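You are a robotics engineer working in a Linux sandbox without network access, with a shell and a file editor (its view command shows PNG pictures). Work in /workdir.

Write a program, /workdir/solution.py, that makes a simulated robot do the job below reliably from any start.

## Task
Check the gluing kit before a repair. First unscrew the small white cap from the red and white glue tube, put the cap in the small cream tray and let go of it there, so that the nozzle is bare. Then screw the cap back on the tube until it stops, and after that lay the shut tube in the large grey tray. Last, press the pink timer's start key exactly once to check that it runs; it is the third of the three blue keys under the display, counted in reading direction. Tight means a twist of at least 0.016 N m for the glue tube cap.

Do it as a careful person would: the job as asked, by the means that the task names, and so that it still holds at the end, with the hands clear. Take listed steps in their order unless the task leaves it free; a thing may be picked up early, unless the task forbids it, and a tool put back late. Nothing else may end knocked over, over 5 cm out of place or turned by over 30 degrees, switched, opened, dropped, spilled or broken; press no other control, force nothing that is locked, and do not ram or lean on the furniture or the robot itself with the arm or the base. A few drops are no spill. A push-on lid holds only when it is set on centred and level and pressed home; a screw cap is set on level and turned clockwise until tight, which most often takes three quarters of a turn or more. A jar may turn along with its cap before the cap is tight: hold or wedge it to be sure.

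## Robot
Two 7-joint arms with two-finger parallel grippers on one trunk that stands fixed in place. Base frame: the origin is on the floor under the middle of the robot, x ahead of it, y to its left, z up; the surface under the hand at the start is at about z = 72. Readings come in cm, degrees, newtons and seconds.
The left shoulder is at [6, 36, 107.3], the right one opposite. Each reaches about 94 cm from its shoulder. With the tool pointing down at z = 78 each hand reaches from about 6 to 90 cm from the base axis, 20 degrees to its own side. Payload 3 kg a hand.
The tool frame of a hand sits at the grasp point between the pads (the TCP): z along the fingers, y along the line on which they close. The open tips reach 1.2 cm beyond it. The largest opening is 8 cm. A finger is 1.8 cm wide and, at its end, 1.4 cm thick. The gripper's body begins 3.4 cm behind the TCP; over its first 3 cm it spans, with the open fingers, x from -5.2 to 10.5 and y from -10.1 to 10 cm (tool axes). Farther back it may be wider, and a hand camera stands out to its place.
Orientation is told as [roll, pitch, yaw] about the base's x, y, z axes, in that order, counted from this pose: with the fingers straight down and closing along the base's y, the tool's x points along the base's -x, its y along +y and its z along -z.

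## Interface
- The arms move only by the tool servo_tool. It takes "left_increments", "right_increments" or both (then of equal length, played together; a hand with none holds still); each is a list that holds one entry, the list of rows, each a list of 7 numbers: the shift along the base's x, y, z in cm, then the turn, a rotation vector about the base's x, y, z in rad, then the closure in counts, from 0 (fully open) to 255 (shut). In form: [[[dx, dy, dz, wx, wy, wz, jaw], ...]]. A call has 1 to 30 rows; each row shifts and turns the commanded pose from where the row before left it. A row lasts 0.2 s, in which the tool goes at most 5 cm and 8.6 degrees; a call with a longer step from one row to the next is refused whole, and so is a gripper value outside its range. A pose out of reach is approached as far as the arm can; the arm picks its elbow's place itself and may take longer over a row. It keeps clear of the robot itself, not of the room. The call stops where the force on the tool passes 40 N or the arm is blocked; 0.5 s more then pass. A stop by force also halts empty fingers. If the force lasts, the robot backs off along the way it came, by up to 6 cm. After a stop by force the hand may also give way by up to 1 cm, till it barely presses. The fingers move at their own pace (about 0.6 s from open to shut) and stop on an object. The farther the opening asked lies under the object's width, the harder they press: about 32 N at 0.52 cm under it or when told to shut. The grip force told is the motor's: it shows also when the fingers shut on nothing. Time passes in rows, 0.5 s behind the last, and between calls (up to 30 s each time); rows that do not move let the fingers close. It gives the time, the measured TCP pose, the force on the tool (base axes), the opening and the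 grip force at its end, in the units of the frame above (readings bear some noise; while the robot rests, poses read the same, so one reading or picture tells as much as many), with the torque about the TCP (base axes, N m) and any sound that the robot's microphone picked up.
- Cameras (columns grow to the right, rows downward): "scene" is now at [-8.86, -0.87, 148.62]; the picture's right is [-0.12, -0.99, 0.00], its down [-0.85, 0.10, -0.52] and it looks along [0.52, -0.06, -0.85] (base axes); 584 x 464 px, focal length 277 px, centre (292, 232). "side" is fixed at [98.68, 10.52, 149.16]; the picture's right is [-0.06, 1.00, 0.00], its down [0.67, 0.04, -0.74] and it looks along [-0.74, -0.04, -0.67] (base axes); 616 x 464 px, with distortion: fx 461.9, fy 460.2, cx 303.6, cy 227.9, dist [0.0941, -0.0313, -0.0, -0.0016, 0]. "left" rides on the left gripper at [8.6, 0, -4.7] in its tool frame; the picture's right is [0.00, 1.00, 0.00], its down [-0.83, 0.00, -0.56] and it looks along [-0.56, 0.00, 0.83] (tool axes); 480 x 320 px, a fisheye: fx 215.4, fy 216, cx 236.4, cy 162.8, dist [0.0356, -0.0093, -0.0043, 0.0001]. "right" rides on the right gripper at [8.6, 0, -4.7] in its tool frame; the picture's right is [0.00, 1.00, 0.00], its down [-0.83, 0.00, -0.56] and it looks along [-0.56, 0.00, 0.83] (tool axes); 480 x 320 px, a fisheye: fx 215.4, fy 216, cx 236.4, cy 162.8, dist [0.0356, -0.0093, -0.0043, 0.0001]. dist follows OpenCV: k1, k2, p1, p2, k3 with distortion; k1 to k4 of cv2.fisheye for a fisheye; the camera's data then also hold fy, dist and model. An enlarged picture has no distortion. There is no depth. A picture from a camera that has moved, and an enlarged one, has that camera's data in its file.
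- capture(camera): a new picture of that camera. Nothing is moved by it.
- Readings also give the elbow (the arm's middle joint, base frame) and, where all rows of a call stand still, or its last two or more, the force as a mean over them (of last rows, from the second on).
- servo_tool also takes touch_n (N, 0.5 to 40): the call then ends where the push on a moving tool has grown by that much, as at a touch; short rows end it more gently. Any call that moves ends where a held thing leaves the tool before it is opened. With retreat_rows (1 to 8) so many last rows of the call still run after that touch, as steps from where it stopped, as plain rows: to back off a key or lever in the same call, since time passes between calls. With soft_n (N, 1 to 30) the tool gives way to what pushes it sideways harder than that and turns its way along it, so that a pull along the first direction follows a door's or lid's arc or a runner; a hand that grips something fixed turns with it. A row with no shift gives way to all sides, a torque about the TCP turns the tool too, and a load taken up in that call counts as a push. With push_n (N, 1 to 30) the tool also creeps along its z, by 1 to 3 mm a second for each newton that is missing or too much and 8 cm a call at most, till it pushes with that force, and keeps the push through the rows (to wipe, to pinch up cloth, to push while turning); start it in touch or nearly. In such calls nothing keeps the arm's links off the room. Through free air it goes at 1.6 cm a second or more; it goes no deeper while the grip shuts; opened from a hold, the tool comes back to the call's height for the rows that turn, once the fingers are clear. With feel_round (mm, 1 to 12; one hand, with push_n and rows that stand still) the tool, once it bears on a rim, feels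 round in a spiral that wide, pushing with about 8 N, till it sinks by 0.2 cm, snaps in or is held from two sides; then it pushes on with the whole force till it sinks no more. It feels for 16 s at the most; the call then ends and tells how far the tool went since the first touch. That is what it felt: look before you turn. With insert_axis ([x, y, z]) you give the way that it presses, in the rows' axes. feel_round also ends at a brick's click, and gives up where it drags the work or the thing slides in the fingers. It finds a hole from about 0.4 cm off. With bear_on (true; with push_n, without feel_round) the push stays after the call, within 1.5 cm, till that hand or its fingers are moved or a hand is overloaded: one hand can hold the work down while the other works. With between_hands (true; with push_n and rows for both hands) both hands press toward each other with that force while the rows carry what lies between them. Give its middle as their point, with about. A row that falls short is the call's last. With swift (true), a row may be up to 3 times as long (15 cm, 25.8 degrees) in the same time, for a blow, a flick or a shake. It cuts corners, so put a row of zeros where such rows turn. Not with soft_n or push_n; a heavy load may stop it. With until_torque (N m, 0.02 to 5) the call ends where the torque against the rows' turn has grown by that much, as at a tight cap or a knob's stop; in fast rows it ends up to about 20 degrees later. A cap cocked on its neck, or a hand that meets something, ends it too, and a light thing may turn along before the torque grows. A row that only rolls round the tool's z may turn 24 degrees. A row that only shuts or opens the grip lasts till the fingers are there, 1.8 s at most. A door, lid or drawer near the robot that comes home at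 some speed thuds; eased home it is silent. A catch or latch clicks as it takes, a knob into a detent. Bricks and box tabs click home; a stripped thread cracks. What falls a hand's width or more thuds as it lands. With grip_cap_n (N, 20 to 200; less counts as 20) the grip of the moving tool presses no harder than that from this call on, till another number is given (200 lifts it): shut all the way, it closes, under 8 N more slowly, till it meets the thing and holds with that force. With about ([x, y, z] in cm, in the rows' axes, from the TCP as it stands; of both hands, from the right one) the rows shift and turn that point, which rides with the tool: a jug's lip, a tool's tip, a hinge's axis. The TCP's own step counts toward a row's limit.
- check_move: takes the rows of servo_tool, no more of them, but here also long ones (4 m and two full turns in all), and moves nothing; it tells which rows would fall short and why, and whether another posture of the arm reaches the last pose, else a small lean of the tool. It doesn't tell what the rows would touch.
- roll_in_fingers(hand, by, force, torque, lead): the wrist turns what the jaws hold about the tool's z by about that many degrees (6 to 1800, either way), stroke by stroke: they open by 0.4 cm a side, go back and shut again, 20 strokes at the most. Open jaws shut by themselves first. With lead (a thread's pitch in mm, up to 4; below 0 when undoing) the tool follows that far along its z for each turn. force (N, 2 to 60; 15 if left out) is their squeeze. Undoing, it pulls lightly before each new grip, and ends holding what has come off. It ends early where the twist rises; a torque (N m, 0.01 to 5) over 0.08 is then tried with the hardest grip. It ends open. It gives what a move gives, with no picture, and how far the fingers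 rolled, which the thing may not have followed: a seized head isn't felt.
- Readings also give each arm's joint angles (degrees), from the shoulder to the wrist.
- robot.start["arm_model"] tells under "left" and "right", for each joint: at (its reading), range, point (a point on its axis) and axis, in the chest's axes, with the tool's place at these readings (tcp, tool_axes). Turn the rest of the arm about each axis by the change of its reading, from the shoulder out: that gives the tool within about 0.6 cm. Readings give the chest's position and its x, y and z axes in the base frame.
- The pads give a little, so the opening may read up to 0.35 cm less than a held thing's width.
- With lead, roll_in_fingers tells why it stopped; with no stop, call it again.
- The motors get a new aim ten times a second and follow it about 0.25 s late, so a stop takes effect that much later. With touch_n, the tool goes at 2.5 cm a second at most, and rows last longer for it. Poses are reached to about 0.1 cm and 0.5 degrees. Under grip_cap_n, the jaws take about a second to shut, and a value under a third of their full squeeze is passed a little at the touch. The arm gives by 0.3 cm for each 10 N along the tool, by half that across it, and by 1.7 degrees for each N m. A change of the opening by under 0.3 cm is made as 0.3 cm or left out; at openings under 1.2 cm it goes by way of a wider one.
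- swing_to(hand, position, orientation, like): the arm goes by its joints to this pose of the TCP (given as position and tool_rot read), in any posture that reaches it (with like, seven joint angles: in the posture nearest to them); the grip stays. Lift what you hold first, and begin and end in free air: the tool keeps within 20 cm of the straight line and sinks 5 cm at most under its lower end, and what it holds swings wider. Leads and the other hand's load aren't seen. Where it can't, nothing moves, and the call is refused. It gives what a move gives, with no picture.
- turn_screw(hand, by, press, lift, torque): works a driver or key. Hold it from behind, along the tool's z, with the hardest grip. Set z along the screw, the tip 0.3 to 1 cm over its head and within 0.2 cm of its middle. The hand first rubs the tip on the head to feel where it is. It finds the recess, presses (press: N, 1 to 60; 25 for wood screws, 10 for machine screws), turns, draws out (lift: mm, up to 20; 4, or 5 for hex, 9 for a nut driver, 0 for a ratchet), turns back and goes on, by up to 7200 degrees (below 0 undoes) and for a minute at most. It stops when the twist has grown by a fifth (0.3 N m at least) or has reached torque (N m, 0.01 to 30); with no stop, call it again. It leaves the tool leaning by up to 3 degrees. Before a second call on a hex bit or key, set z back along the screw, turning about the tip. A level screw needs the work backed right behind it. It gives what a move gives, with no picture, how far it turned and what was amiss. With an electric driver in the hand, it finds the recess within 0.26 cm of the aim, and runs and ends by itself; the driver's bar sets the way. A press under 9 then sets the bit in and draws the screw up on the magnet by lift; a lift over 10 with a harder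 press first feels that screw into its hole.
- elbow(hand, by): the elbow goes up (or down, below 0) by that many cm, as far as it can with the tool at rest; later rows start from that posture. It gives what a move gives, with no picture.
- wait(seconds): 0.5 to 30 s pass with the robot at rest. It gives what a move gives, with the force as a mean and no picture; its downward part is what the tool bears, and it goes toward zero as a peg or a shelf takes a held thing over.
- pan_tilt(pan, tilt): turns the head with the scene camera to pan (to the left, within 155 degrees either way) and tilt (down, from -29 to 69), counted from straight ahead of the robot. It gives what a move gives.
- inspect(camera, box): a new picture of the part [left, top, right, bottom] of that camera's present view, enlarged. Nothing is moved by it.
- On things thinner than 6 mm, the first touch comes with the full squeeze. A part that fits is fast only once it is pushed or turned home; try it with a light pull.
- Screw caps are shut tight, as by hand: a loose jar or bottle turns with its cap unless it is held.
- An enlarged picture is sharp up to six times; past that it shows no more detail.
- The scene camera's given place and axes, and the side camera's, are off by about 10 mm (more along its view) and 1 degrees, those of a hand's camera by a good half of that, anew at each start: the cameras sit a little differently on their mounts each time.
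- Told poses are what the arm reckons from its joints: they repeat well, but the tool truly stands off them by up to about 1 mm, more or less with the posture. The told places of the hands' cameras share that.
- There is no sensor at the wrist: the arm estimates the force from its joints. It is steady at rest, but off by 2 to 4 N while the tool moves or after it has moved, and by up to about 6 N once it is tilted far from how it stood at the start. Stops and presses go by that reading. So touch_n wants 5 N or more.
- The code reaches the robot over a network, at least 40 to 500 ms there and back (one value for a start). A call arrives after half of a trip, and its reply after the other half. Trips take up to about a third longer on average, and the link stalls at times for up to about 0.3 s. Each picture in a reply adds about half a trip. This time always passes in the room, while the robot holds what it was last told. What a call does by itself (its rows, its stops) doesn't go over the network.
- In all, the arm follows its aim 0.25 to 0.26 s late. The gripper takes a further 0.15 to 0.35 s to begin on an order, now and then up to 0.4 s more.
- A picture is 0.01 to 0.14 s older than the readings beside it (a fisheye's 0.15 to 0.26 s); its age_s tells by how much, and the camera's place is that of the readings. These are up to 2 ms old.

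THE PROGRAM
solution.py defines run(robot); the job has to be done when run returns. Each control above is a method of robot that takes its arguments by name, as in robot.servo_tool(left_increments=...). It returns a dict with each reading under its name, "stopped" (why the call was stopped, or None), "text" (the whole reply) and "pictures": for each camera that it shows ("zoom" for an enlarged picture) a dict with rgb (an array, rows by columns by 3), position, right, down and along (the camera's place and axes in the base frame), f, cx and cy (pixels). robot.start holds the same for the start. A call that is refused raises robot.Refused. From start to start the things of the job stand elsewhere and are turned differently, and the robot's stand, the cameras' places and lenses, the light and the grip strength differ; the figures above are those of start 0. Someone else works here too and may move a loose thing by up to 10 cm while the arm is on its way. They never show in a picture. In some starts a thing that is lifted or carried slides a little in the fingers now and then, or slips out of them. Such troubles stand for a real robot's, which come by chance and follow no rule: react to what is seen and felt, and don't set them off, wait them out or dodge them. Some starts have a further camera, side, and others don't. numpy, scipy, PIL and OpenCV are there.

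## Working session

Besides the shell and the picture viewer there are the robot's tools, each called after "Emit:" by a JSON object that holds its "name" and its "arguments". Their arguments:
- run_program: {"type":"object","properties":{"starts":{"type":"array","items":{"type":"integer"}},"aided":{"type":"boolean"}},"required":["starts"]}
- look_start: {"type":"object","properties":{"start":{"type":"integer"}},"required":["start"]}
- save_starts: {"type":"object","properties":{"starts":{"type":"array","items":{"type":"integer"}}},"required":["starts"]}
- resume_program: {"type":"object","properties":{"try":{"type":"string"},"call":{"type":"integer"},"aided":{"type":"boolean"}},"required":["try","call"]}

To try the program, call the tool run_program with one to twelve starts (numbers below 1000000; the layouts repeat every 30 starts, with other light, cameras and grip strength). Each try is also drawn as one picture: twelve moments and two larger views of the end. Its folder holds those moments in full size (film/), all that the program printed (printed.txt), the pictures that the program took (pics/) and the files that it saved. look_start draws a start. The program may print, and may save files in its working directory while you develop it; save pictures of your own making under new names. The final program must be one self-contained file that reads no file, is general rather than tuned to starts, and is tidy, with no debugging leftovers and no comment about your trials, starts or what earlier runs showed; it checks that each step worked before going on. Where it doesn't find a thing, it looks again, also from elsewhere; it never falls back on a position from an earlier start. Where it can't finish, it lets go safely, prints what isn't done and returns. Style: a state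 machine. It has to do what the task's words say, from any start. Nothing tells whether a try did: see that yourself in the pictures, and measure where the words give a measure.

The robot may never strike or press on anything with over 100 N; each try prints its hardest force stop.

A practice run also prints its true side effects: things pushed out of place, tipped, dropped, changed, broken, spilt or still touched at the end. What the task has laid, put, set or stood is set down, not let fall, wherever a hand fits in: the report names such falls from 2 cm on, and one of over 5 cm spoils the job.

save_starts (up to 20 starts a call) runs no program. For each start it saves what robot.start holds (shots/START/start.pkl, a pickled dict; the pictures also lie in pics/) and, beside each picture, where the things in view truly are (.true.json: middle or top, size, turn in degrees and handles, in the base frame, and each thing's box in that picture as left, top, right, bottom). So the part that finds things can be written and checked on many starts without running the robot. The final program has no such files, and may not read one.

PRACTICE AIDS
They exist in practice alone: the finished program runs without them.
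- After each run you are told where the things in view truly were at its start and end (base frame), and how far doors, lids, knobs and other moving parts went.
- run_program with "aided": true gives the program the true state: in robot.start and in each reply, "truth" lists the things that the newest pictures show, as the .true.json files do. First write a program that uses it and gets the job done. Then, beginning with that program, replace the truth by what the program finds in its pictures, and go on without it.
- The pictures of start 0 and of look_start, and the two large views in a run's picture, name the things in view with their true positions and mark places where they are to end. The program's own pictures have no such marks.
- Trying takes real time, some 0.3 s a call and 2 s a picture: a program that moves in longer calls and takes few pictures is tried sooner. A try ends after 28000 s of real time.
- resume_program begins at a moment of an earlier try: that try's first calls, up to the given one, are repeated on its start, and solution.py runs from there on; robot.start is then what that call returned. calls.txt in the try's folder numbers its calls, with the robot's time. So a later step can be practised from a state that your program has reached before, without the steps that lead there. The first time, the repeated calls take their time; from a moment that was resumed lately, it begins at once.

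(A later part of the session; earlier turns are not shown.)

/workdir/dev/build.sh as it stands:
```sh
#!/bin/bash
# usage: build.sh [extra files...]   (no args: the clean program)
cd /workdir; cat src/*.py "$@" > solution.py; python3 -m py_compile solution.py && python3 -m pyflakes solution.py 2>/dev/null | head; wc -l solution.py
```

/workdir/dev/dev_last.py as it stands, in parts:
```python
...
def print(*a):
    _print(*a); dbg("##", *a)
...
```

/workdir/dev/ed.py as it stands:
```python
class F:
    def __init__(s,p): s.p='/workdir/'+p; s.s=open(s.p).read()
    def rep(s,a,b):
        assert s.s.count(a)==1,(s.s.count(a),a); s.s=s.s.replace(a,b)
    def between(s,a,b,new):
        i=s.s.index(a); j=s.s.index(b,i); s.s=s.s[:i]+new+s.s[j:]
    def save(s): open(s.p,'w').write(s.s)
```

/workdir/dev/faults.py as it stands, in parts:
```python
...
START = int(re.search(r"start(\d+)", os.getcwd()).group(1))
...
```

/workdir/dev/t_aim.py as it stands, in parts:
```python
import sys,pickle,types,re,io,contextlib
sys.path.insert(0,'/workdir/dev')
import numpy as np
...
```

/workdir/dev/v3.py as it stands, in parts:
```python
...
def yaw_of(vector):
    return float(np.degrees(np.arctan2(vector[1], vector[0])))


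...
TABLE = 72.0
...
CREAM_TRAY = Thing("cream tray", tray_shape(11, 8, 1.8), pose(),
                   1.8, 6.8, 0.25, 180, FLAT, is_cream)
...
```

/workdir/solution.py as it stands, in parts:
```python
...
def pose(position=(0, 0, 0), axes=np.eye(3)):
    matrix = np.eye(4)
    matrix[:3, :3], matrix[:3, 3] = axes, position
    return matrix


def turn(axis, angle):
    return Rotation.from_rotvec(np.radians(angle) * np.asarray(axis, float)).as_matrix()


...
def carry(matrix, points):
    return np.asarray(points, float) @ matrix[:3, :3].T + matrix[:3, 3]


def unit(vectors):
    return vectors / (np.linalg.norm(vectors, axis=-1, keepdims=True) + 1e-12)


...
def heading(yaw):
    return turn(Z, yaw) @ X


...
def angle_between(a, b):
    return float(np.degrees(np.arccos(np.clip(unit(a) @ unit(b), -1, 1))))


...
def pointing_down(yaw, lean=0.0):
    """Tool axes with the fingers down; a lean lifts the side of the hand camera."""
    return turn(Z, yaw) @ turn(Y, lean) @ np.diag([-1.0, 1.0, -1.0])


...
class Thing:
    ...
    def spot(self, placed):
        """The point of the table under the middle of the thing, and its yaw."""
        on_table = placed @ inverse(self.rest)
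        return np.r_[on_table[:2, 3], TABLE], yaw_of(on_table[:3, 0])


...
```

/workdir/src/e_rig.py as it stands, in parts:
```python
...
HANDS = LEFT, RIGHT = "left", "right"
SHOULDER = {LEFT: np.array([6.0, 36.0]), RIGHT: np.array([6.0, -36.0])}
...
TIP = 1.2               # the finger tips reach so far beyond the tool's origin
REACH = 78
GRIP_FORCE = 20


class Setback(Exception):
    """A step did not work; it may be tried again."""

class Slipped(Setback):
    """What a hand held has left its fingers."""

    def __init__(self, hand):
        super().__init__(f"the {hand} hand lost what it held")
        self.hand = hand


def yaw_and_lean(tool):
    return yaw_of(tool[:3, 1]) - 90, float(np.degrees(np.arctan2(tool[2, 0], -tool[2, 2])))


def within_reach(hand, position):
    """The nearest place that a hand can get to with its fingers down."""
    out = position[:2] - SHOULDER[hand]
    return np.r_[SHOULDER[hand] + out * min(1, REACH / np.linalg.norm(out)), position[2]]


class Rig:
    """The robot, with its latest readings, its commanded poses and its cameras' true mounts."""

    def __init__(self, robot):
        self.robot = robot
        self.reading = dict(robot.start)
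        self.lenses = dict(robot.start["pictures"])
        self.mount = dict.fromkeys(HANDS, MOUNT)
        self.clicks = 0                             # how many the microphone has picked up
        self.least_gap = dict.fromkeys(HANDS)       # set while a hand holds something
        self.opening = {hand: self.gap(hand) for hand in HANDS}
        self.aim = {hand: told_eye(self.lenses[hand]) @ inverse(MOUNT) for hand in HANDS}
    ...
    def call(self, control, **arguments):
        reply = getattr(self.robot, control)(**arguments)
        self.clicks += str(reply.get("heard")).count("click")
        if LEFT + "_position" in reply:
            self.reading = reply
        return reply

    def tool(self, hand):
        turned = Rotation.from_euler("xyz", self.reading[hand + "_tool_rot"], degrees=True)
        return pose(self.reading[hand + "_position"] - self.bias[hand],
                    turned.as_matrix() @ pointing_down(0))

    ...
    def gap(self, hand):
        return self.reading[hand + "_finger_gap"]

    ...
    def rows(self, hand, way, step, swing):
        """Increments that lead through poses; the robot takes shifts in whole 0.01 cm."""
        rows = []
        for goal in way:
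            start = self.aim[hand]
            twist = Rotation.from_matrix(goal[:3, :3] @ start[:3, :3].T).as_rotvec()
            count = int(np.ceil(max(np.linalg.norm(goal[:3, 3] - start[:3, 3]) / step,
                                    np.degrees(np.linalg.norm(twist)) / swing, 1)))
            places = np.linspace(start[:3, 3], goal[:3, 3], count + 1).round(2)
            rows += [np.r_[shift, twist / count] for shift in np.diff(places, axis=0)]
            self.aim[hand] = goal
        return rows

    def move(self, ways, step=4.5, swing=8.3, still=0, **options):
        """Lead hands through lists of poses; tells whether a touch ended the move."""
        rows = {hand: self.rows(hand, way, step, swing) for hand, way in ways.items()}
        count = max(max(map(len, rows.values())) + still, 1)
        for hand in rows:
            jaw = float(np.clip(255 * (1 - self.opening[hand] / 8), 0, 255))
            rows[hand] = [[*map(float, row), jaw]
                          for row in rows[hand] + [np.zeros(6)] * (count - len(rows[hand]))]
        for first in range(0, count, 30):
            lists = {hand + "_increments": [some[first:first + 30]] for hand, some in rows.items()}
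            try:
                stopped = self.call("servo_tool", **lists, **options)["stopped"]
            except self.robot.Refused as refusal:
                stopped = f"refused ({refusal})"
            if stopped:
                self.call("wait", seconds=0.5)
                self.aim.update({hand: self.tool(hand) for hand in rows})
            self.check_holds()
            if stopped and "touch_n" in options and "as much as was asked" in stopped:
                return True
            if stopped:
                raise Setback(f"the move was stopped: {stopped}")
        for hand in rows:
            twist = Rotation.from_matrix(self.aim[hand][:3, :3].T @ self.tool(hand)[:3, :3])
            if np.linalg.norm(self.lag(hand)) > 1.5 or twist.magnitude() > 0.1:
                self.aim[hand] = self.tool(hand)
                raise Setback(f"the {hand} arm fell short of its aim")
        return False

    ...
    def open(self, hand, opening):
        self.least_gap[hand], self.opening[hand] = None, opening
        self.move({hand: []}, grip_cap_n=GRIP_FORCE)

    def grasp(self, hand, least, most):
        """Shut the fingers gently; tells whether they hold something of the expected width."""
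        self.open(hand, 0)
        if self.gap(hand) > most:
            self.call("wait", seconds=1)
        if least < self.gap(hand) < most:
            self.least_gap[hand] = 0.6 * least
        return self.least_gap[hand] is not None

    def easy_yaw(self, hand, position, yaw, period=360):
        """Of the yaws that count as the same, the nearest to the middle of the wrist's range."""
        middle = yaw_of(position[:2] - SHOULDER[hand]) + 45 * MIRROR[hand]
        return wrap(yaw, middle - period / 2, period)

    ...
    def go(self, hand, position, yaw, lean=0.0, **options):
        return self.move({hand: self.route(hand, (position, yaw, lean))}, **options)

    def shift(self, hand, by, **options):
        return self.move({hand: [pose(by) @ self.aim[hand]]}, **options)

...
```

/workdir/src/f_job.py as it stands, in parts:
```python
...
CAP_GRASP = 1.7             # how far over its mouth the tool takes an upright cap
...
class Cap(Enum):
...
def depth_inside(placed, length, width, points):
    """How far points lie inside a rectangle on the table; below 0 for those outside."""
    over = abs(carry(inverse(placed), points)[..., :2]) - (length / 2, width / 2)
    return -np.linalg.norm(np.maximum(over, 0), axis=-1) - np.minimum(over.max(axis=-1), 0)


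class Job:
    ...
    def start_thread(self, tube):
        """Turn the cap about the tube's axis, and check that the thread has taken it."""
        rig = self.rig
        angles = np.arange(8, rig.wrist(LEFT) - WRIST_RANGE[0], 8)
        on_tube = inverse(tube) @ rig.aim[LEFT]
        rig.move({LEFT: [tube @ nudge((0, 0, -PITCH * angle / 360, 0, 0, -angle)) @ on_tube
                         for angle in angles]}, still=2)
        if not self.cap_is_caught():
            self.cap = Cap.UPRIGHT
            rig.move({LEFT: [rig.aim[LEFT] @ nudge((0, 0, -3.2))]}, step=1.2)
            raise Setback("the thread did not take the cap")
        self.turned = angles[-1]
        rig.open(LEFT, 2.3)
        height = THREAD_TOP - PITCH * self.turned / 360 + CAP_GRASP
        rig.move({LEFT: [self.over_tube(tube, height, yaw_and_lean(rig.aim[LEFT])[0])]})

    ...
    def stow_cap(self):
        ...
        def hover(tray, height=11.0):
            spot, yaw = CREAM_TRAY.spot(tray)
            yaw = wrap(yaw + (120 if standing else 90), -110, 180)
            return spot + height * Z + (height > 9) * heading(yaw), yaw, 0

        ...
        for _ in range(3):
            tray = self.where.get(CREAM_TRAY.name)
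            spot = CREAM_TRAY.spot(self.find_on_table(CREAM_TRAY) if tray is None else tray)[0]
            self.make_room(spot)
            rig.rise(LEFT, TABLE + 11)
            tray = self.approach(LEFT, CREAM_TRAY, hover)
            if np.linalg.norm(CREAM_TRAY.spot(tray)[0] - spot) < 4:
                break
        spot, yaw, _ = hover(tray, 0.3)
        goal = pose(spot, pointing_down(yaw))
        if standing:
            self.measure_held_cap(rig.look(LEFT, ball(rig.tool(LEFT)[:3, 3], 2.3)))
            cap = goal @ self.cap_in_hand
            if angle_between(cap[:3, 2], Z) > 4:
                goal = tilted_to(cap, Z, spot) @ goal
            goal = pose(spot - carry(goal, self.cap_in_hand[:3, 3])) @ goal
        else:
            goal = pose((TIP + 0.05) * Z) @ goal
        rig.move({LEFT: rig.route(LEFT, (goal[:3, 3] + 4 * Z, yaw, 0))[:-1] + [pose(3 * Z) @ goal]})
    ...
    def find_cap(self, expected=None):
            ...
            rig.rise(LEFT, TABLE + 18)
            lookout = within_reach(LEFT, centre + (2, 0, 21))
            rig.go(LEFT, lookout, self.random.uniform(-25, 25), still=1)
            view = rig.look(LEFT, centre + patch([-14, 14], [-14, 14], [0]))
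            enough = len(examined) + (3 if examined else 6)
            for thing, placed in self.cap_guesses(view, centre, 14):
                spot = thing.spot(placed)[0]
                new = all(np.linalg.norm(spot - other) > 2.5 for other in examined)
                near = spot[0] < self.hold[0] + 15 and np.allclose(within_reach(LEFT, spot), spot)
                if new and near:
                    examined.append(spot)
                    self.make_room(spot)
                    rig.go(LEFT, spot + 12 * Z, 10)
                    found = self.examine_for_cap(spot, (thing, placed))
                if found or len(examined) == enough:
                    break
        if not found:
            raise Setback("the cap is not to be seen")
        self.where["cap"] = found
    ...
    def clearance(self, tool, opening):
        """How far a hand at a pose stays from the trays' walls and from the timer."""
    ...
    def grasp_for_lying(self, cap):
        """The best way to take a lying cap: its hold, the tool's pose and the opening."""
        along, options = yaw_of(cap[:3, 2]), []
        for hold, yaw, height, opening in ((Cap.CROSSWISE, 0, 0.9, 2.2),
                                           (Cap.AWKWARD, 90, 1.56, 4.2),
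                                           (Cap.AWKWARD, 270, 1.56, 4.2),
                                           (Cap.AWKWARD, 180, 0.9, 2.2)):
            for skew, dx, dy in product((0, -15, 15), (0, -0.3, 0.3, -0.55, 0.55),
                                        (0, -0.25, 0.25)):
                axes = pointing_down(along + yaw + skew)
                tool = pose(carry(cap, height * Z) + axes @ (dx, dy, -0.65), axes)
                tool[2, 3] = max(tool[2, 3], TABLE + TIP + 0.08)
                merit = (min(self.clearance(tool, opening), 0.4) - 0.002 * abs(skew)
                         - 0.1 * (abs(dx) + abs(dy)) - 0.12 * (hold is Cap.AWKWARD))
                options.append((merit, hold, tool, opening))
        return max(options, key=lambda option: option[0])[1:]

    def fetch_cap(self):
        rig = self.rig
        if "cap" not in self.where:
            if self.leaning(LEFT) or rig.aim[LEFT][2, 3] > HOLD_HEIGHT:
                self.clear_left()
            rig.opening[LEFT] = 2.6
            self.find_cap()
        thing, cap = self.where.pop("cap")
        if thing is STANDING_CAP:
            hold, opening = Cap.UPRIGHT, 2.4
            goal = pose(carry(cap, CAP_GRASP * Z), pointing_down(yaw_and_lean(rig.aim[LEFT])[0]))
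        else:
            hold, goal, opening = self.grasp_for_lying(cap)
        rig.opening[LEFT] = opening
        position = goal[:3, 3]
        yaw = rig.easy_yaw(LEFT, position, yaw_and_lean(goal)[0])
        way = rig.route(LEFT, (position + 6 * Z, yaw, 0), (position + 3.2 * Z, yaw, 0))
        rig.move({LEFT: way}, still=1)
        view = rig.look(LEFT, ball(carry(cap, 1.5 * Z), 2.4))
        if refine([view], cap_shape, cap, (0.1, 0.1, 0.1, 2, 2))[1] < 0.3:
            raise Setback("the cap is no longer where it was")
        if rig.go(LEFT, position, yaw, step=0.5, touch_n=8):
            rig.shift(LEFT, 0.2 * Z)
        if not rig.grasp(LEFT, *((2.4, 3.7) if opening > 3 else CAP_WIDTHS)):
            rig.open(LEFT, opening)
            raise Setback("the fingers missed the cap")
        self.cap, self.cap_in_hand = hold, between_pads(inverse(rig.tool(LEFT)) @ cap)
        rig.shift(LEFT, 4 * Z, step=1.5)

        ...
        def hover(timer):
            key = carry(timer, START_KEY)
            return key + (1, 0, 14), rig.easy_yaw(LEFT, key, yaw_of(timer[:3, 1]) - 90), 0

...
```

```bash
cd /workdir; cat > /tmp/e.py <<'EOF'
import sys; sys.path.insert(0,'/workdir/dev')
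from ed import F
f=F('src/e_rig.py')
f.rep('''REACH = 78
GRIP_FORCE = 20
''','''SHOULDER_HEIGHT = 107.3
WRIST = 20.7, 8.8       # the wrist lies so far behind the tool's origin, and so far off its axis
ARM_SPAN = 70.8         # from the shoulder to the wrist, with the elbow still a little bent
REACH, LEANING_REACH = 78, 86       # from the shoulder, with the fingers down or leaning outward
GRIP_FORCE = 20
''')
f.rep('''class Slipped(Setback):''','''class Stopped(Setback):
    """The robot ended a move early."""


class Slipped(Setback):''')
f.rep('''

class Rig:
''','''

def stretched(hand, tool):
    """A pose of the tool, with the fingers leaning outward if the arm needs that to reach it."""
    out = tool[:3, 3] - np.r_[SHOULDER[hand], SHOULDER_HEIGHT]
    for lean in np.arange(0, 28, 0.5):
        axes = turn(unit(np.cross(out, Z)), lean) @ tool[:3, :3]
        across, along = np.linalg.norm(out @ axes[:, :2]), out @ axes[:, 2]
        if np.hypot(along - WRIST[0], across - WRIST[1]) < ARM_SPAN:
            return pose(tool[:3, 3], axes)
    return tool


class Rig:
''')
f.rep('''        reply = getattr(self.robot, control)(**arguments)
''','''        try:
            reply = getattr(self.robot, control)(**arguments)
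        except self.robot.Refused as refusal:
            self.aim = {hand: self.tool(hand) for hand in HANDS}
            raise Setback(f"{control} was refused: {refusal}") from refusal
''')
f.rep('''        for goal in way:
            start = self.aim[hand]
''','''        for wanted in way:
            start, goal = self.aim[hand], stretched(hand, wanted)
''')
f.rep('''            try:
                stopped = self.call("servo_tool", **lists, **options)["stopped"]
            except self.robot.Refused as refusal:
                stopped = f"refused ({refusal})"
''','''            stopped = self.call("servo_tool", **lists, **options)["stopped"]
''')
f.rep('''raise Setback(f"the move was stopped: {stopped}")''','''raise Stopped(f"the move was stopped: {stopped}")''')
f.rep('''        self.least_gap[hand], self.opening[hand] = None, opening
        self.move({hand: []}, grip_cap_n=GRIP_FORCE)
''','''        """Bring the fingers to an opening; a stop halts them, so they get a second order."""
        self.least_gap[hand], self.opening[hand] = None, opening
        try:
            self.move({hand: []}, grip_cap_n=GRIP_FORCE)
        except Stopped:
            self.move({hand: []}, grip_cap_n=GRIP_FORCE)
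''')
f.rep('''        self.open(hand, 0)
        if self.gap(hand) > most:''','''        wide = self.opening[hand]
        try:
            self.open(hand, 0)
        except Setback:
            self.open(hand, wide)
            raise
        if self.gap(hand) > most:''')
f.save()
f=F('src/f_job.py')
f.rep('''        self.turned = angles[-1]
''','''        self.turned = max(angles, default=8)
''')
f.rep('''        spot, yaw, _ = hover(tray, 0.3)
''','''        spot, yaw, _ = hover(tray, 0.3)
        spot += (within_reach(LEFT, spot) - spot).clip(-0.9, 0.9)
''')
f.rep('''                near = spot[0] < self.hold[0] + 15 and np.allclose(within_reach(LEFT, spot), spot)
                if new and near:
''','''                near = np.linalg.norm(spot[:2] - SHOULDER[LEFT]) < LEANING_REACH
                if new and near and spot[0] < max(self.hold[0] + 15, self.cap_spot[0] + 5):
''')
f.rep('''                merit = (min(self.clearance(tool, opening), 0.4) - 0.002 * abs(skew)
                         - 0.1 * (abs(dx) + abs(dy)) - 0.12 * (hold is Cap.AWKWARD))
''','''                leant = stretched(LEFT, tool)
                merit = (min(self.clearance(leant, opening), 0.4) - 1.5 * abs(leant[2, 1])
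                         - 0.002 * abs(skew) - 0.1 * (abs(dx) + abs(dy))
                         - 0.12 * (hold is Cap.AWKWARD))
''')
f.rep('''            hold, opening = Cap.UPRIGHT, 2.4
            goal = pose(carry(cap, CAP_GRASP * Z), pointing_down(yaw_and_lean(rig.aim[LEFT])[0]))
''','''            hold, opening, yaw = Cap.UPRIGHT, 2.4, yaw_and_lean(rig.aim[LEFT])[0]
            goal = max((pose(carry(cap, CAP_GRASP * Z), pointing_down(yaw + sixth))
                        for sixth in (0, 60, -60)),
                       key=lambda tool: min(self.clearance(tool, opening), 1))
''')
f.save()
EOF
python3 /tmp/e.py; dev/build.sh; awk 'length>100' solution.py; python3 - <<'EOF'
import sys; sys.path.insert(0,'/workdir')
import numpy as np, solution as S, time
for d in (70,76,78,79,80,82,84,85,86,87):
    p=np.r_[S.SHOULDER['left']+d*S.heading(-35)[:2],0]
    o=[]
    for z in (73.5,80.5,83,93,99.5):
        p[2]=z; T=S.stretched('left',S.pose(p,S.pointing_down(20)))
        o.append(round(S.angle_between(T[:3,2],-S.Z),1))
    print(d,o,T[:3,2].round(2))
for h,p,y,l in (('right',(66,6,89),100,-90),('right',(66,6,89),110,0),('left',(66,6,99.5),10,0),('left',(66,20,99.5),-100,-90),('right',(58,15,73.5),180,0)):
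    T0=S.pose(p,S.pointing_down(y,l)); print(h,p,np.allclose(S.stretched(h,T0),T0))
t=time.time(); [S.stretched('left',T0) for _ in range(1000)]; print(time.time()-t)
EOF
```

```text
1769 solution.py
70 [0.0, 0.0, 0.0, 0.0, 0.0] [ 0.  0. -1.]
76 [0.0, 0.0, 0.0, 0.0, 0.0] [ 0.  0. -1.]
78 [0.0, 0.0, 0.0, 0.0, 0.0] [ 0.  0. -1.]
79 [2.0, 0.0, 0.0, 0.0, 2.0] [ 0.03 -0.02 -1.  ]
80 [5.5, 2.0, 1.5, 2.0, 4.5] [ 0.06 -0.05 -1.  ]
82 [12.0, 8.5, 7.5, 7.5, 9.5] [ 0.14 -0.09 -0.99]
84 [20.5, 15.0, 14.0, 13.5, 15.5] [ 0.22 -0.15 -0.96]
85 [25.5, 18.5, 17.5, 16.5, 18.5] [ 0.26 -0.18 -0.95]
86 [0.0, 23.0, 21.5, 20.0, 21.5] [ 0.3  -0.21 -0.93]
87 [0.0, 27.5, 25.5, 23.5, 24.5] [ 0.34 -0.24 -0.91]
right (66, 6, 89) True
right (66, 6, 89) True
left (66, 6, 99.5) True
left (66, 20, 99.5) True
right (58, 15, 73.5) True
0.05331063270568848
```

```bash
cd /workdir; sed -i 's/REACH, LEANING_REACH = 78, 86 /REACH, LEANING_REACH = 78, 85 /' src/e_rig.py; cat >> dev/faults.py <<'EOF'

PLANS_FAR = globals().get("FAR", {})      # start: (distance wanted for the tray or None, knock the cap)
_snap4 = Job.next_state
def _snap5(self):
    st = _snap4(self); rig = self.rig
    far, knock = PLANS_FAR.get(START, (None, False))
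    if far and st.name == "FETCH_TUBE" and not hasattr(self, "_t"):
        self._t = 1; tray = self.where[CREAM_TRAY.name]; spot, yaw = CREAM_TRAY.spot(tray)
        out = np.r_[spot[:2] - SHOULDER[LEFT], 0]; more = far - np.linalg.norm(out); out = unit(out)
        inside = max(s for s in np.arange(0, 6, 0.1) if depth_inside(tray, 10, 7, spot + s * out) > 1.2)
        p = np.r_[spot[:2], TABLE] + inside * out
        rig.opening[RIGHT] = 0; rig.go(RIGHT, p + 12 * Z - out, 20); rig.go(RIGHT, p + 2.0 * Z - out, 20, step=1.5)
        rig.go(RIGHT, p + 2.0 * Z + more * out, 20, step=0.5); rig.shift(RIGHT, -0.7 * out); rig.shift(RIGHT, 18 * Z, step=2)
        print("  INJECTED tray push", more)
    if knock and st.name == "FETCH_CAP" and not hasattr(self, "_k"):
        self._k = 1; spot = self.cap_spot.copy(); spot[2] = TABLE
        out = turn(Z, knock) @ unit(np.r_[spot[:2] - SHOULDER[LEFT], 0]); yaw = rig.easy_yaw(LEFT, spot, yaw_of(out), 180)
        rig.open(LEFT, 0); rig.go(LEFT, spot - 2 * out + 8 * Z, yaw); rig.go(LEFT, spot - 2 * out + 3.9 * Z, yaw, step=1.5)
        rig.go(LEFT, spot + 0.3 * out + 3.9 * Z, yaw, step=0.6); rig.shift(LEFT, 5 * Z, step=2); del self.where["cap"]
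        print("  INJECTED knock")
    return st
Job.next_state = _snap5
EOF
cat > solution.py <<'EOF'
def run(robot):
    for _ in range(2):
        r = robot.servo_tool(left_increments=[[[0, 0, 0, 0, 0, 0, 255]]], grip_cap_n=20)
        print(r["left_finger_gap"], r["left_grasp_force"], r["left_force"], r["stopped"])
    r = robot.servo_tool(left_increments=[[[0, 0, 1.3, 0, 0, 0, 255]]*3])
    c = robot.capture(camera="left")
    print([(x["name"], x.get("centre"), x.get("tilt")) for x in c["truth"] if "cap" in x["name"]])
EOF
```

```text
(no output)
```

Emit:
{"name": "resume_program", "arguments": {"try": "033_start5306", "call": 72, "aided": true}}

```text
start 5306: the program ran to its end; ended at 104 s after 4 calls; force stops 1, the hardest at 40 N; side effects: glue tube is still touched; glue tube/cap is still touched; picture: runs/037_start5306/film.png
truly, at the start (base frame, cm): glue tube middle [58.0, 9.9, 72.8], turned -90.0 degrees; glue tube cap middle [51.8, 9.8, 73.3], turned -90.0 degrees; screw tray top [71.1, -8.8, 72.2], turned -57.0 degrees; scrap tray top [61.8, -31.5, 72.4], turned -82.0 degrees; timer start key middle [70.4, 30.0, 74.3], slid to -0.0 (shut 0.0, open 0.2); timer second key middle [70.4, 32.0, 74.3], slid to -0.0 (shut 0.0, open 0.2); timer minute key middle [70.4, 34.0, 74.3], slid to -0.0 (shut 0.0, open 0.2); pink kitchen timer middle [73.0, 32.0, 74.3], turned -90.0 degrees; scrap tray middle [61.8, -31.5, 74.6], turned -82.0 degrees; screw tray middle [71.1, -8.8, 72.9], turned -57.0 degrees; test lamp cord middle [88.2, 36.9, 74.7]; blue mains tester middle [81.5, -42.6, 72.7], turned -87.0 degrees; test lamp plug middle [93.4, 28.0, 76.5], turned -86.0 degrees; soldering iron plug middle [93.8, 23.0,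 76.5], turned -86.0 degrees; blue notebook cover middle [90.5, -26.4, 72.5], turned to -0.0 degrees (shut 0.0, open 180.0); blue notebook middle [90.6, -26.5, 72.2], turned -72.0 degrees
truly, at the end (base frame, cm): glue tube middle [60.1, -25.2, 86.8], turned 168.0 degrees; glue tube cap middle [71.0, -9.0, 77.8], turned -178.0 degrees; screw tray top [71.1, -8.8, 72.2], turned -57.0 degrees; scrap tray top [61.8, -31.5, 72.4], turned -82.0 degrees; timer start key middle [70.4, 30.0, 74.3], slid to -0.0 (shut 0.0, open 0.2); screw tray middle [71.1, -8.8, 72.9], turned -57.0 degrees; scrap tray middle [61.8, -31.5, 74.6], turned -82.0 degrees; blue notebook cover middle [90.5, -26.4, 72.5], turned to -0.0 degrees (shut 0.0, open 180.0); blue notebook middle [90.6, -26.5, 72.2], turned -72.0 degrees; red-ringed circuit board middle [98.5, -5.1, 72.7], turned -84.0 degrees; blue mains tester middle [81.5, -42.6, 72.7], turned -87.0 degrees; power strip switch middle [94.6, 11.8, 75.4], turned to -0.0 degrees (shut 0.0, open 24.0); circuit board shard middle [105.0, 1.7, 72.1], turned -85.0 degrees; power strip middle [94.1, 19.2, 73.6], turned -86.0 degrees; yellow notebook cover middle [93.9, -38.2, 72.8], turned to -0.0 degrees (shut 0.0, open 180.0); yellow notebook middle [93.9, -38.3, 72.5], turned -80.0 degrees
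truly, parts that move: timer start key slides from 0 (shut) to 2 (open) mm: -0 at the start, -0 to -0 on the way, -0 at the end; timer second key slides from 0 (shut) to 2 (open) mm: -0 at the start, -0 to -0 on the way, -0 at the end; timer minute key slides from 0 (shut) to 2 (open) mm: -0 at the start, -0 to -0 on the way, -0 at the end; blue notebook cover turns from 0 (shut) to 180 (open) degrees: -0 at the start, -0 to -0 on the way, -0 at the end; power strip switch turns from 0 (shut) to 24 (open) degrees: -0 at the start, -0 to -0 on the way, -0 at the end; yellow notebook cover turns from 0 (shut) to 180 (open) degrees: -0 at the start, -0 to -0 on the way, -0 at the end
1.11 18.6 [-0.6, -0.4, 0.0] None
1.11 18.6 [-0.6, -0.4, 0.1] None
[('glue tube cap', [71.0, -9.0, 77.8], 0)]
```

```bash
cd /workdir; printf 'RESUME=None\nCHOICE={}\nFAR={206:(84,0),236:(None,1),215:(82,0),266:(None,-35)}\n' > dev/res.py; dev/build.sh dev/hooks.py dev/res.py dev/faults.py
```

```text
1901 solution.py
```

Emit:
{"name": "run_program", "arguments": {"starts": [206,236,215,266], "aided": true}}

```text
start 206: the program ran to its end; ended at 255 s after 154 calls; force stops 0; side effects: none; picture: runs/038_start206/film.png
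truly, at the start (base frame, cm): glue tube middle [58.0, 9.9, 72.8], turned -90.0 degrees; glue tube cap middle [51.8, 9.8, 73.3], turned -90.0 degrees; screw tray top [71.1, -8.8, 72.2], turned -57.0 degrees; scrap tray top [61.8, -31.5, 72.4], turned -82.0 degrees; timer start key middle [70.4, 30.0, 74.3], slid to -0.0 (shut 0.0, open 0.2); scrap tray middle [61.8, -31.5, 74.6], turned -82.0 degrees; screw tray middle [71.1, -8.8, 72.9], turned -57.0 degrees; timer second key middle [70.4, 32.0, 74.3], slid to -0.0 (shut 0.0, open 0.2); timer minute key middle [70.4, 34.0, 74.3], slid to -0.0 (shut 0.0, open 0.2); pink kitchen timer middle [73.0, 32.0, 74.3], turned -90.0 degrees; blue mains tester middle [81.5, -42.6, 72.7], turned -87.0 degrees; blue notebook cover middle [90.5, -26.4, 72.5], turned to -0.0 degrees (shut 0.0, open 180.0); blue notebook middle [90.6, -26.5, 72.2], turned -72.0 degrees; test lamp cord middle [88.2, 36.9, 74.7]; test lamp plug middle [93.4, 28.0, 76.5], turned -86.0 degrees
truly, at the end (base frame, cm): glue tube middle [61.9, -32.1, 73.2], turned -172.0 degrees; glue tube cap middle [61.1, -26.1, 73.7], turned 8.0 degrees; screw tray top [74.3, -12.2, 72.2], turned -63.0 degrees; scrap tray top [61.8, -31.5, 72.4], turned -82.0 degrees; timer start key middle [70.4, 30.0, 74.3], slid to -0.0 (shut 0.0, open 0.2); timer minute key middle [70.4, 34.0, 74.3], slid to -0.0 (shut 0.0, open 0.2); timer second key middle [70.4, 32.0, 74.3], slid to -0.0 (shut 0.0, open 0.2); pink kitchen timer middle [73.0, 32.0, 74.3], turned -90.0 degrees; test lamp cord middle [88.2, 36.9, 74.7]; scrap tray middle [61.8, -31.5, 74.6], turned -82.0 degrees; test lamp plug middle [93.4, 28.0, 76.5], turned -86.0 degrees; soldering iron plug middle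 [93.8, 23.0, 76.5], turned -86.0 degrees; test lamp holder middle [92.0, 55.0, 75.1], turned -90.0 degrees; power strip middle [94.1, 19.2, 73.6], turned -86.0 degrees
truly, parts that move: timer start key slides from 0 (shut) to 2 (open) mm: -0 at the start, -0 to 1.5 on the way, -0 at the end; timer second key slides from 0 (shut) to 2 (open) mm: -0 at the start, -0 to -0 on the way, -0 at the end; timer minute key slides from 0 (shut) to 2 (open) mm: -0 at the start, -0 to -0 on the way, -0 at the end; blue notebook cover turns from 0 (shut) to 180 (open) degrees: -0 at the start, -0 to -0 on the way, -0 at the end; power strip switch turns from 0 (shut) to 24 (open) degrees: -0 at the start, -0 to -0 on the way, -0 at the end; yellow notebook cover turns from 0 (shut) to 180 (open) degrees: -0 at the start, -0 to -0 on the way, -0 at the end
0 s: SURVEY
  INJECTED tray push 5.554202358343602
23 s: FETCH_TUBE
37 s: UNSCREW
  the cap is off and the nozzle is bare
84 s: STOW_CAP
  the cap rests in the cream tray
112 s: FETCH_CAP
119 s: SEAT_CAP
144 s: TIGHTEN
  the cap is at its stop after 521 degrees
219 s: LAY_TUBE
238 s: PRESS_START
  the start key clicked
The job is done.

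start 236: the program ran to its end; ended at 255 s after 175 calls; force stops 0; side effects: none; picture: runs/038_start236/film.png
truly, at the start (base frame, cm): glue tube middle [58.0, 9.9, 72.8], turned -90.0 degrees; glue tube cap middle [51.8, 9.8, 73.3], turned -90.0 degrees; screw tray top [71.1, -8.8, 72.2], turned -57.0 degrees; scrap tray top [61.8, -31.5, 72.4], turned -82.0 degrees; timer start key middle [70.4, 30.0, 74.3], slid to -0.0 (shut 0.0, open 0.2); scrap tray middle [61.8, -31.5, 74.6], turned -82.0 degrees; timer second key middle [70.4, 32.0, 74.3], slid to -0.0 (shut 0.0, open 0.2); timer minute key middle [70.4, 34.0, 74.3], slid to -0.0 (shut 0.0, open 0.2); pink kitchen timer middle [73.0, 32.0, 74.3], turned -90.0 degrees; screw tray middle [71.1, -8.8, 72.9], turned -57.0 degrees
truly, at the end (base frame, cm): glue tube middle [58.2, 9.9, 72.8], turned -89.0 degrees; glue tube cap middle [79.3, -7.3, 72.5], turned -84.0 degrees; screw tray top [71.1, -9.1, 72.2], turned -57.0 degrees; scrap tray top [61.8, -31.5, 72.4], turned -82.0 degrees; timer start key middle [70.4, 30.0, 74.3], slid to -0.0 (shut 0.0, open 0.2); timer minute key middle [70.4, 34.0, 74.3], slid to -0.0 (shut 0.0, open 0.2); timer second key middle [70.4, 32.0, 74.3], slid to -0.0 (shut 0.0, open 0.2); pink kitchen timer middle [73.0, 32.0, 74.3], turned -90.0 degrees; test lamp cord middle [88.2, 36.9, 74.7]; scrap tray middle [61.8, -31.5, 74.6], turned -82.0 degrees; test lamp plug middle [93.4, 28.0, 76.5], turned -86.0 degrees; test lamp holder middle [92.0, 55.0, 75.1], turned -90.0 degrees; soldering iron plug middle [93.8, 23.0, 76.5], turned -86.0 degrees; power strip middle [94.1, 19.2, 73.6], turned -86.0 degrees
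truly, parts that move: timer start key slides from 0 (shut) to 2 (open) mm: -0 at the start, -0 to -0 on the way, -0 at the end; timer second key slides from 0 (shut) to 2 (open) mm: -0 at the start, -0 to -0 on the way, -0 at the end; timer minute key slides from 0 (shut) to 2 (open) mm: -0 at the start, -0 to -0 on the way, -0 at the end; power strip switch turns from 0 (shut) to 24 (open) degrees: -0 at the start, -0 to -0 on the way, -0 at the end; blue notebook cover turns from 0 (shut) to 180 (open) degrees: -0 at the start, -0 to -0 on the way, -0 at the end; yellow notebook cover turns from 0 (shut) to 180 (open) degrees: -0 at the start, -0 to -0 on the way, -0 at the end
0 s: SURVEY
7 s: FETCH_TUBE
23 s: UNSCREW
  the cap is off and the nozzle is bare
71 s: STOW_CAP
  the cap rests in the cream tray
  INJECTED knock
102 s: FETCH_CAP
117 s: SEAT_CAP
  the left hand lost what it held
122 s: FETCH_CAP
  the left arm fell short of its aim
146 s: FETCH_CAP
  the left arm fell short of its aim
170 s: FETCH_CAP
  the left arm fell short of its aim
187 s: FETCH_CAP
  the left arm fell short of its aim
210 s: FETCH_CAP
  the left arm fell short of its aim
Not done: screwing the cap back on; laying the shut tube in the grey tray; pressing the timer's start key

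start 215: the program ran to its end; ended at 30 s after 15 calls; force stops 1, the hardest at 44 N; side effects: screw tray was pushed out of place; screw tray is still touched; picture: runs/038_start215/film.png
truly, at the start (base frame, cm): glue tube middle [53.0, 9.9, 72.8], turned -90.0 degrees; glue tube cap middle [46.8, 9.8, 73.3], turned -90.0 degrees; screw tray top [67.7, -1.7, 72.2], turned -109.0 degrees; scrap tray top [60.8, -27.1, 72.5], turned 76.0 degrees; timer start key middle [65.4, 30.0, 74.3], slid to -0.0 (shut 0.0, open 0.2); scrap tray middle [60.7, -27.1, 74.7], turned 76.0 degrees; screw tray middle [67.7, -1.7, 72.9], turned -109.0 degrees; timer second key middle [65.4, 32.0, 74.3], slid to -0.0 (shut 0.0, open 0.2); timer minute key middle [65.4, 34.0, 74.3], slid to -0.0 (shut 0.0, open 0.2); pink kitchen timer middle [68.0, 32.0, 74.3], turned -90.0 degrees; blue notebook cover middle [85.6, -26.4, 72.5], turned to -0.0 degrees (shut 0.0, open 180.0); blue notebook middle [85.6, -26.5, 72.2], turned -72.0 degrees; blue mains tester middle [76.5, -42.6, 72.7], turned -87.0 degrees; red-ringed circuit board middle [93.5, -5.1, 72.7], turned -84.0 degrees; yellow notebook cover middle [88.9, -38.2, 72.8], turned to -0.0 degrees (shut 0.0, open 180.0); power strip switch middle [89.6, 11.8, 75.4], turned to -0.0 degrees (shut 0.0, open 24.0)
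truly, at the end (base frame, cm): glue tube middle [53.0, 9.9, 72.8], turned -90.0 degrees; glue tube cap middle [46.8, 9.8, 73.3], turned -90.0 degrees; screw tray top [72.5, -4.7, 73.0], turned -96.0 degrees; scrap tray top [60.8, -27.1, 72.5], turned 76.0 degrees; screw tray middle [72.6, -4.7, 73.7], turned -96.0 degrees; red-ringed circuit board middle [93.5, -5.1, 72.7], turned -84.0 degrees; power strip switch middle [89.6, 11.8, 75.4], turned to -0.0 degrees (shut 0.0, open 24.0); blue notebook cover middle [85.6, -26.4, 72.5], turned to -0.0 degrees (shut 0.0, open 180.0); blue notebook middle [85.6, -26.5, 72.2], turned -72.0 degrees; scrap tray middle [60.7, -27.1, 74.7], turned 76.0 degrees; circuit board shard middle [100.0, 1.7, 72.1], turned -85.0 degrees; small square circuit board middle [103.5, -7.0, 72.4], turned -62.0 degrees; power strip middle [89.1, 19.2, 73.6], turned -86.0 degrees; soldering iron stand middle [98.8, 10.9, 73.5], turned -122.0 degrees; soldering iron plug middle [88.8, 23.0, 76.5], turned -86.0 degrees; blue mains tester middle [76.5, -42.6, 72.7], turned -87.0 degrees
truly, parts that move: timer start key slides from 0 (shut) to 2 (open) mm: -0 at the start, -0 to -0 on the way, -0 at the end; timer second key slides from 0 (shut) to 2 (open) mm: -0 at the start, -0 to -0 on the way, -0 at the end; timer minute key slides from 0 (shut) to 2 (open) mm: -0 at the start, -0 to -0 on the way, -0 at the end; blue notebook cover turns from 0 (shut) to 180 (open) degrees: -0 at the start, -0 to -0 on the way, -0 at the end; yellow notebook cover turns from 0 (shut) to 180 (open) degrees: -0 at the start, -0 to -0 on the way, -0 at the end; power strip switch turns from 0 (shut) to 24 (open) degrees: -0 at the start, -0 to -0 on the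 way, -0 at the end
0 s: SURVEY
            ~~~~~~~^^
  File "solution.py", line 928, in run
    while (state := self.next_state()) is not State.DONE and visits[state] < 6:
                    ~~~~~~~~~~~~~~~^^
  File "solution.py", line 1892, in _snap5
    rig.go(RIGHT, p + 2.0 * Z + more * out, 20, step=0.5); rig.shift(RIGHT, -0.7 * out); rig.shift(RIGHT, 18 * Z, step=2)
    ~~~~~~^^^^^^^^^^^^^^^^^^^^^^^^^^^^^^^^^^^^^^^^^^^^^^^
  File "solution.py", line 763, in go
    return self.move({hand: self.route(hand, (position, yaw, lean))}, **options)
           ~~~~~~~~~^^^^^^^^^^^^^^^^^^^^^^^^^^^^^^^^^^^^^^^^^^^^^^^^^^^^^^^^^^^^
  File "solution.py", line 708, in move
    raise Stopped(f"the move was stopped: {stopped}")
<run_path>.Stopped: the move was stopped: stopped in row 23 (right hand): the force on the tool passed its limit at 44 N (the readings are from after the stop); the commanded pose is now the measured one

start 266: the program ran to its end; ended at 391 s after 231 calls; force stops 0; side effects: none; picture: runs/038_start266/film.png
truly, at the start (base frame, cm): glue tube middle [58.0, 9.9, 72.8], turned -90.0 degrees; glue tube cap middle [51.8, 9.8, 73.3], turned -90.0 degrees; screw tray top [71.1, -8.8, 72.2], turned -57.0 degrees; scrap tray top [61.8, -31.5, 72.4], turned -82.0 degrees; timer start key middle [70.4, 30.0, 74.3], slid to -0.0 (shut 0.0, open 0.2); scrap tray middle [61.8, -31.5, 74.6], turned -82.0 degrees; screw tray middle [71.1, -8.8, 72.9], turned -57.0 degrees; pink kitchen timer middle [73.0, 32.0, 74.3], turned -90.0 degrees; blue mains tester middle [81.5, -42.6, 72.7], turned -87.0 degrees; blue notebook cover middle [90.5, -26.4, 72.5], turned to -0.0 degrees (shut 0.0, open 180.0); blue notebook middle [90.6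, -26.5, 72.2], turned -72.0 degrees
truly, at the end (base frame, cm): glue tube middle [57.9, 10.1, 72.8], turned -90.0 degrees; glue tube cap middle [70.4, -12.1, 72.8], turned -178.0 degrees; screw tray top [71.2, -8.9, 72.2], turned -57.0 degrees; scrap tray top [61.8, -31.5, 72.4], turned -82.0 degrees; timer start key middle [70.4, 30.0, 74.3], slid to -0.0 (shut 0.0, open 0.2); pink kitchen timer middle [73.0, 32.0, 74.3], turned -90.0 degrees; test lamp cord middle [88.2, 36.9, 74.7]; scrap tray middle [61.8, -31.5, 74.6], turned -82.0 degrees; test lamp plug middle [93.4, 28.0, 76.5], turned -86.0 degrees; soldering iron plug middle [93.8, 23.0, 76.5], turned -86.0 degrees; test lamp holder middle [92.0, 55.0, 75.1], turned -90.0 degrees; power strip middle [94.1, 19.2, 73.6], turned -86.0 degrees
truly, parts that move: timer start key slides from 0 (shut) to 2 (open) mm: -0 at the start, -0 to -0 on the way, -0 at the end; blue notebook cover turns from 0 (shut) to 180 (open) degrees: -0 at the start, -0 to -0 on the way, -0 at the end; timer minute key slides from 0 (shut) to 2 (open) mm: -0 at the start, -0 to -0 on the way, -0 at the end; timer second key slides from 0 (shut) to 2 (open) mm: -0 at the start, -0 to -0 on the way, -0 at the end; power strip switch turns from 0 (shut) to 24 (open) degrees: -0 at the start, -0 to -0 on the way, -0 at the end; yellow notebook cover turns from 0 (shut) to 180 (open) degrees: -0 at the start, -0 to -0 on the way, -0 at the end
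0 s: SURVEY
11 s: FETCH_TUBE
32 s: UNSCREW
  the cap is off and the nozzle is bare
87 s: STOW_CAP
  the cap rests in the cream tray
  INJECTED knock
125 s: FETCH_CAP
  the fingers missed the cap
149 s: FETCH_CAP
  the fingers missed the cap
197 s: FETCH_CAP
  the fingers missed the cap
244 s: FETCH_CAP
  the fingers missed the cap
283 s: FETCH_CAP
  the fingers missed the cap
330 s: FETCH_CAP
  the fingers missed the cap
Not done: screwing the cap back on; laying the shut tube in the grey tray; pressing the timer's start key
```

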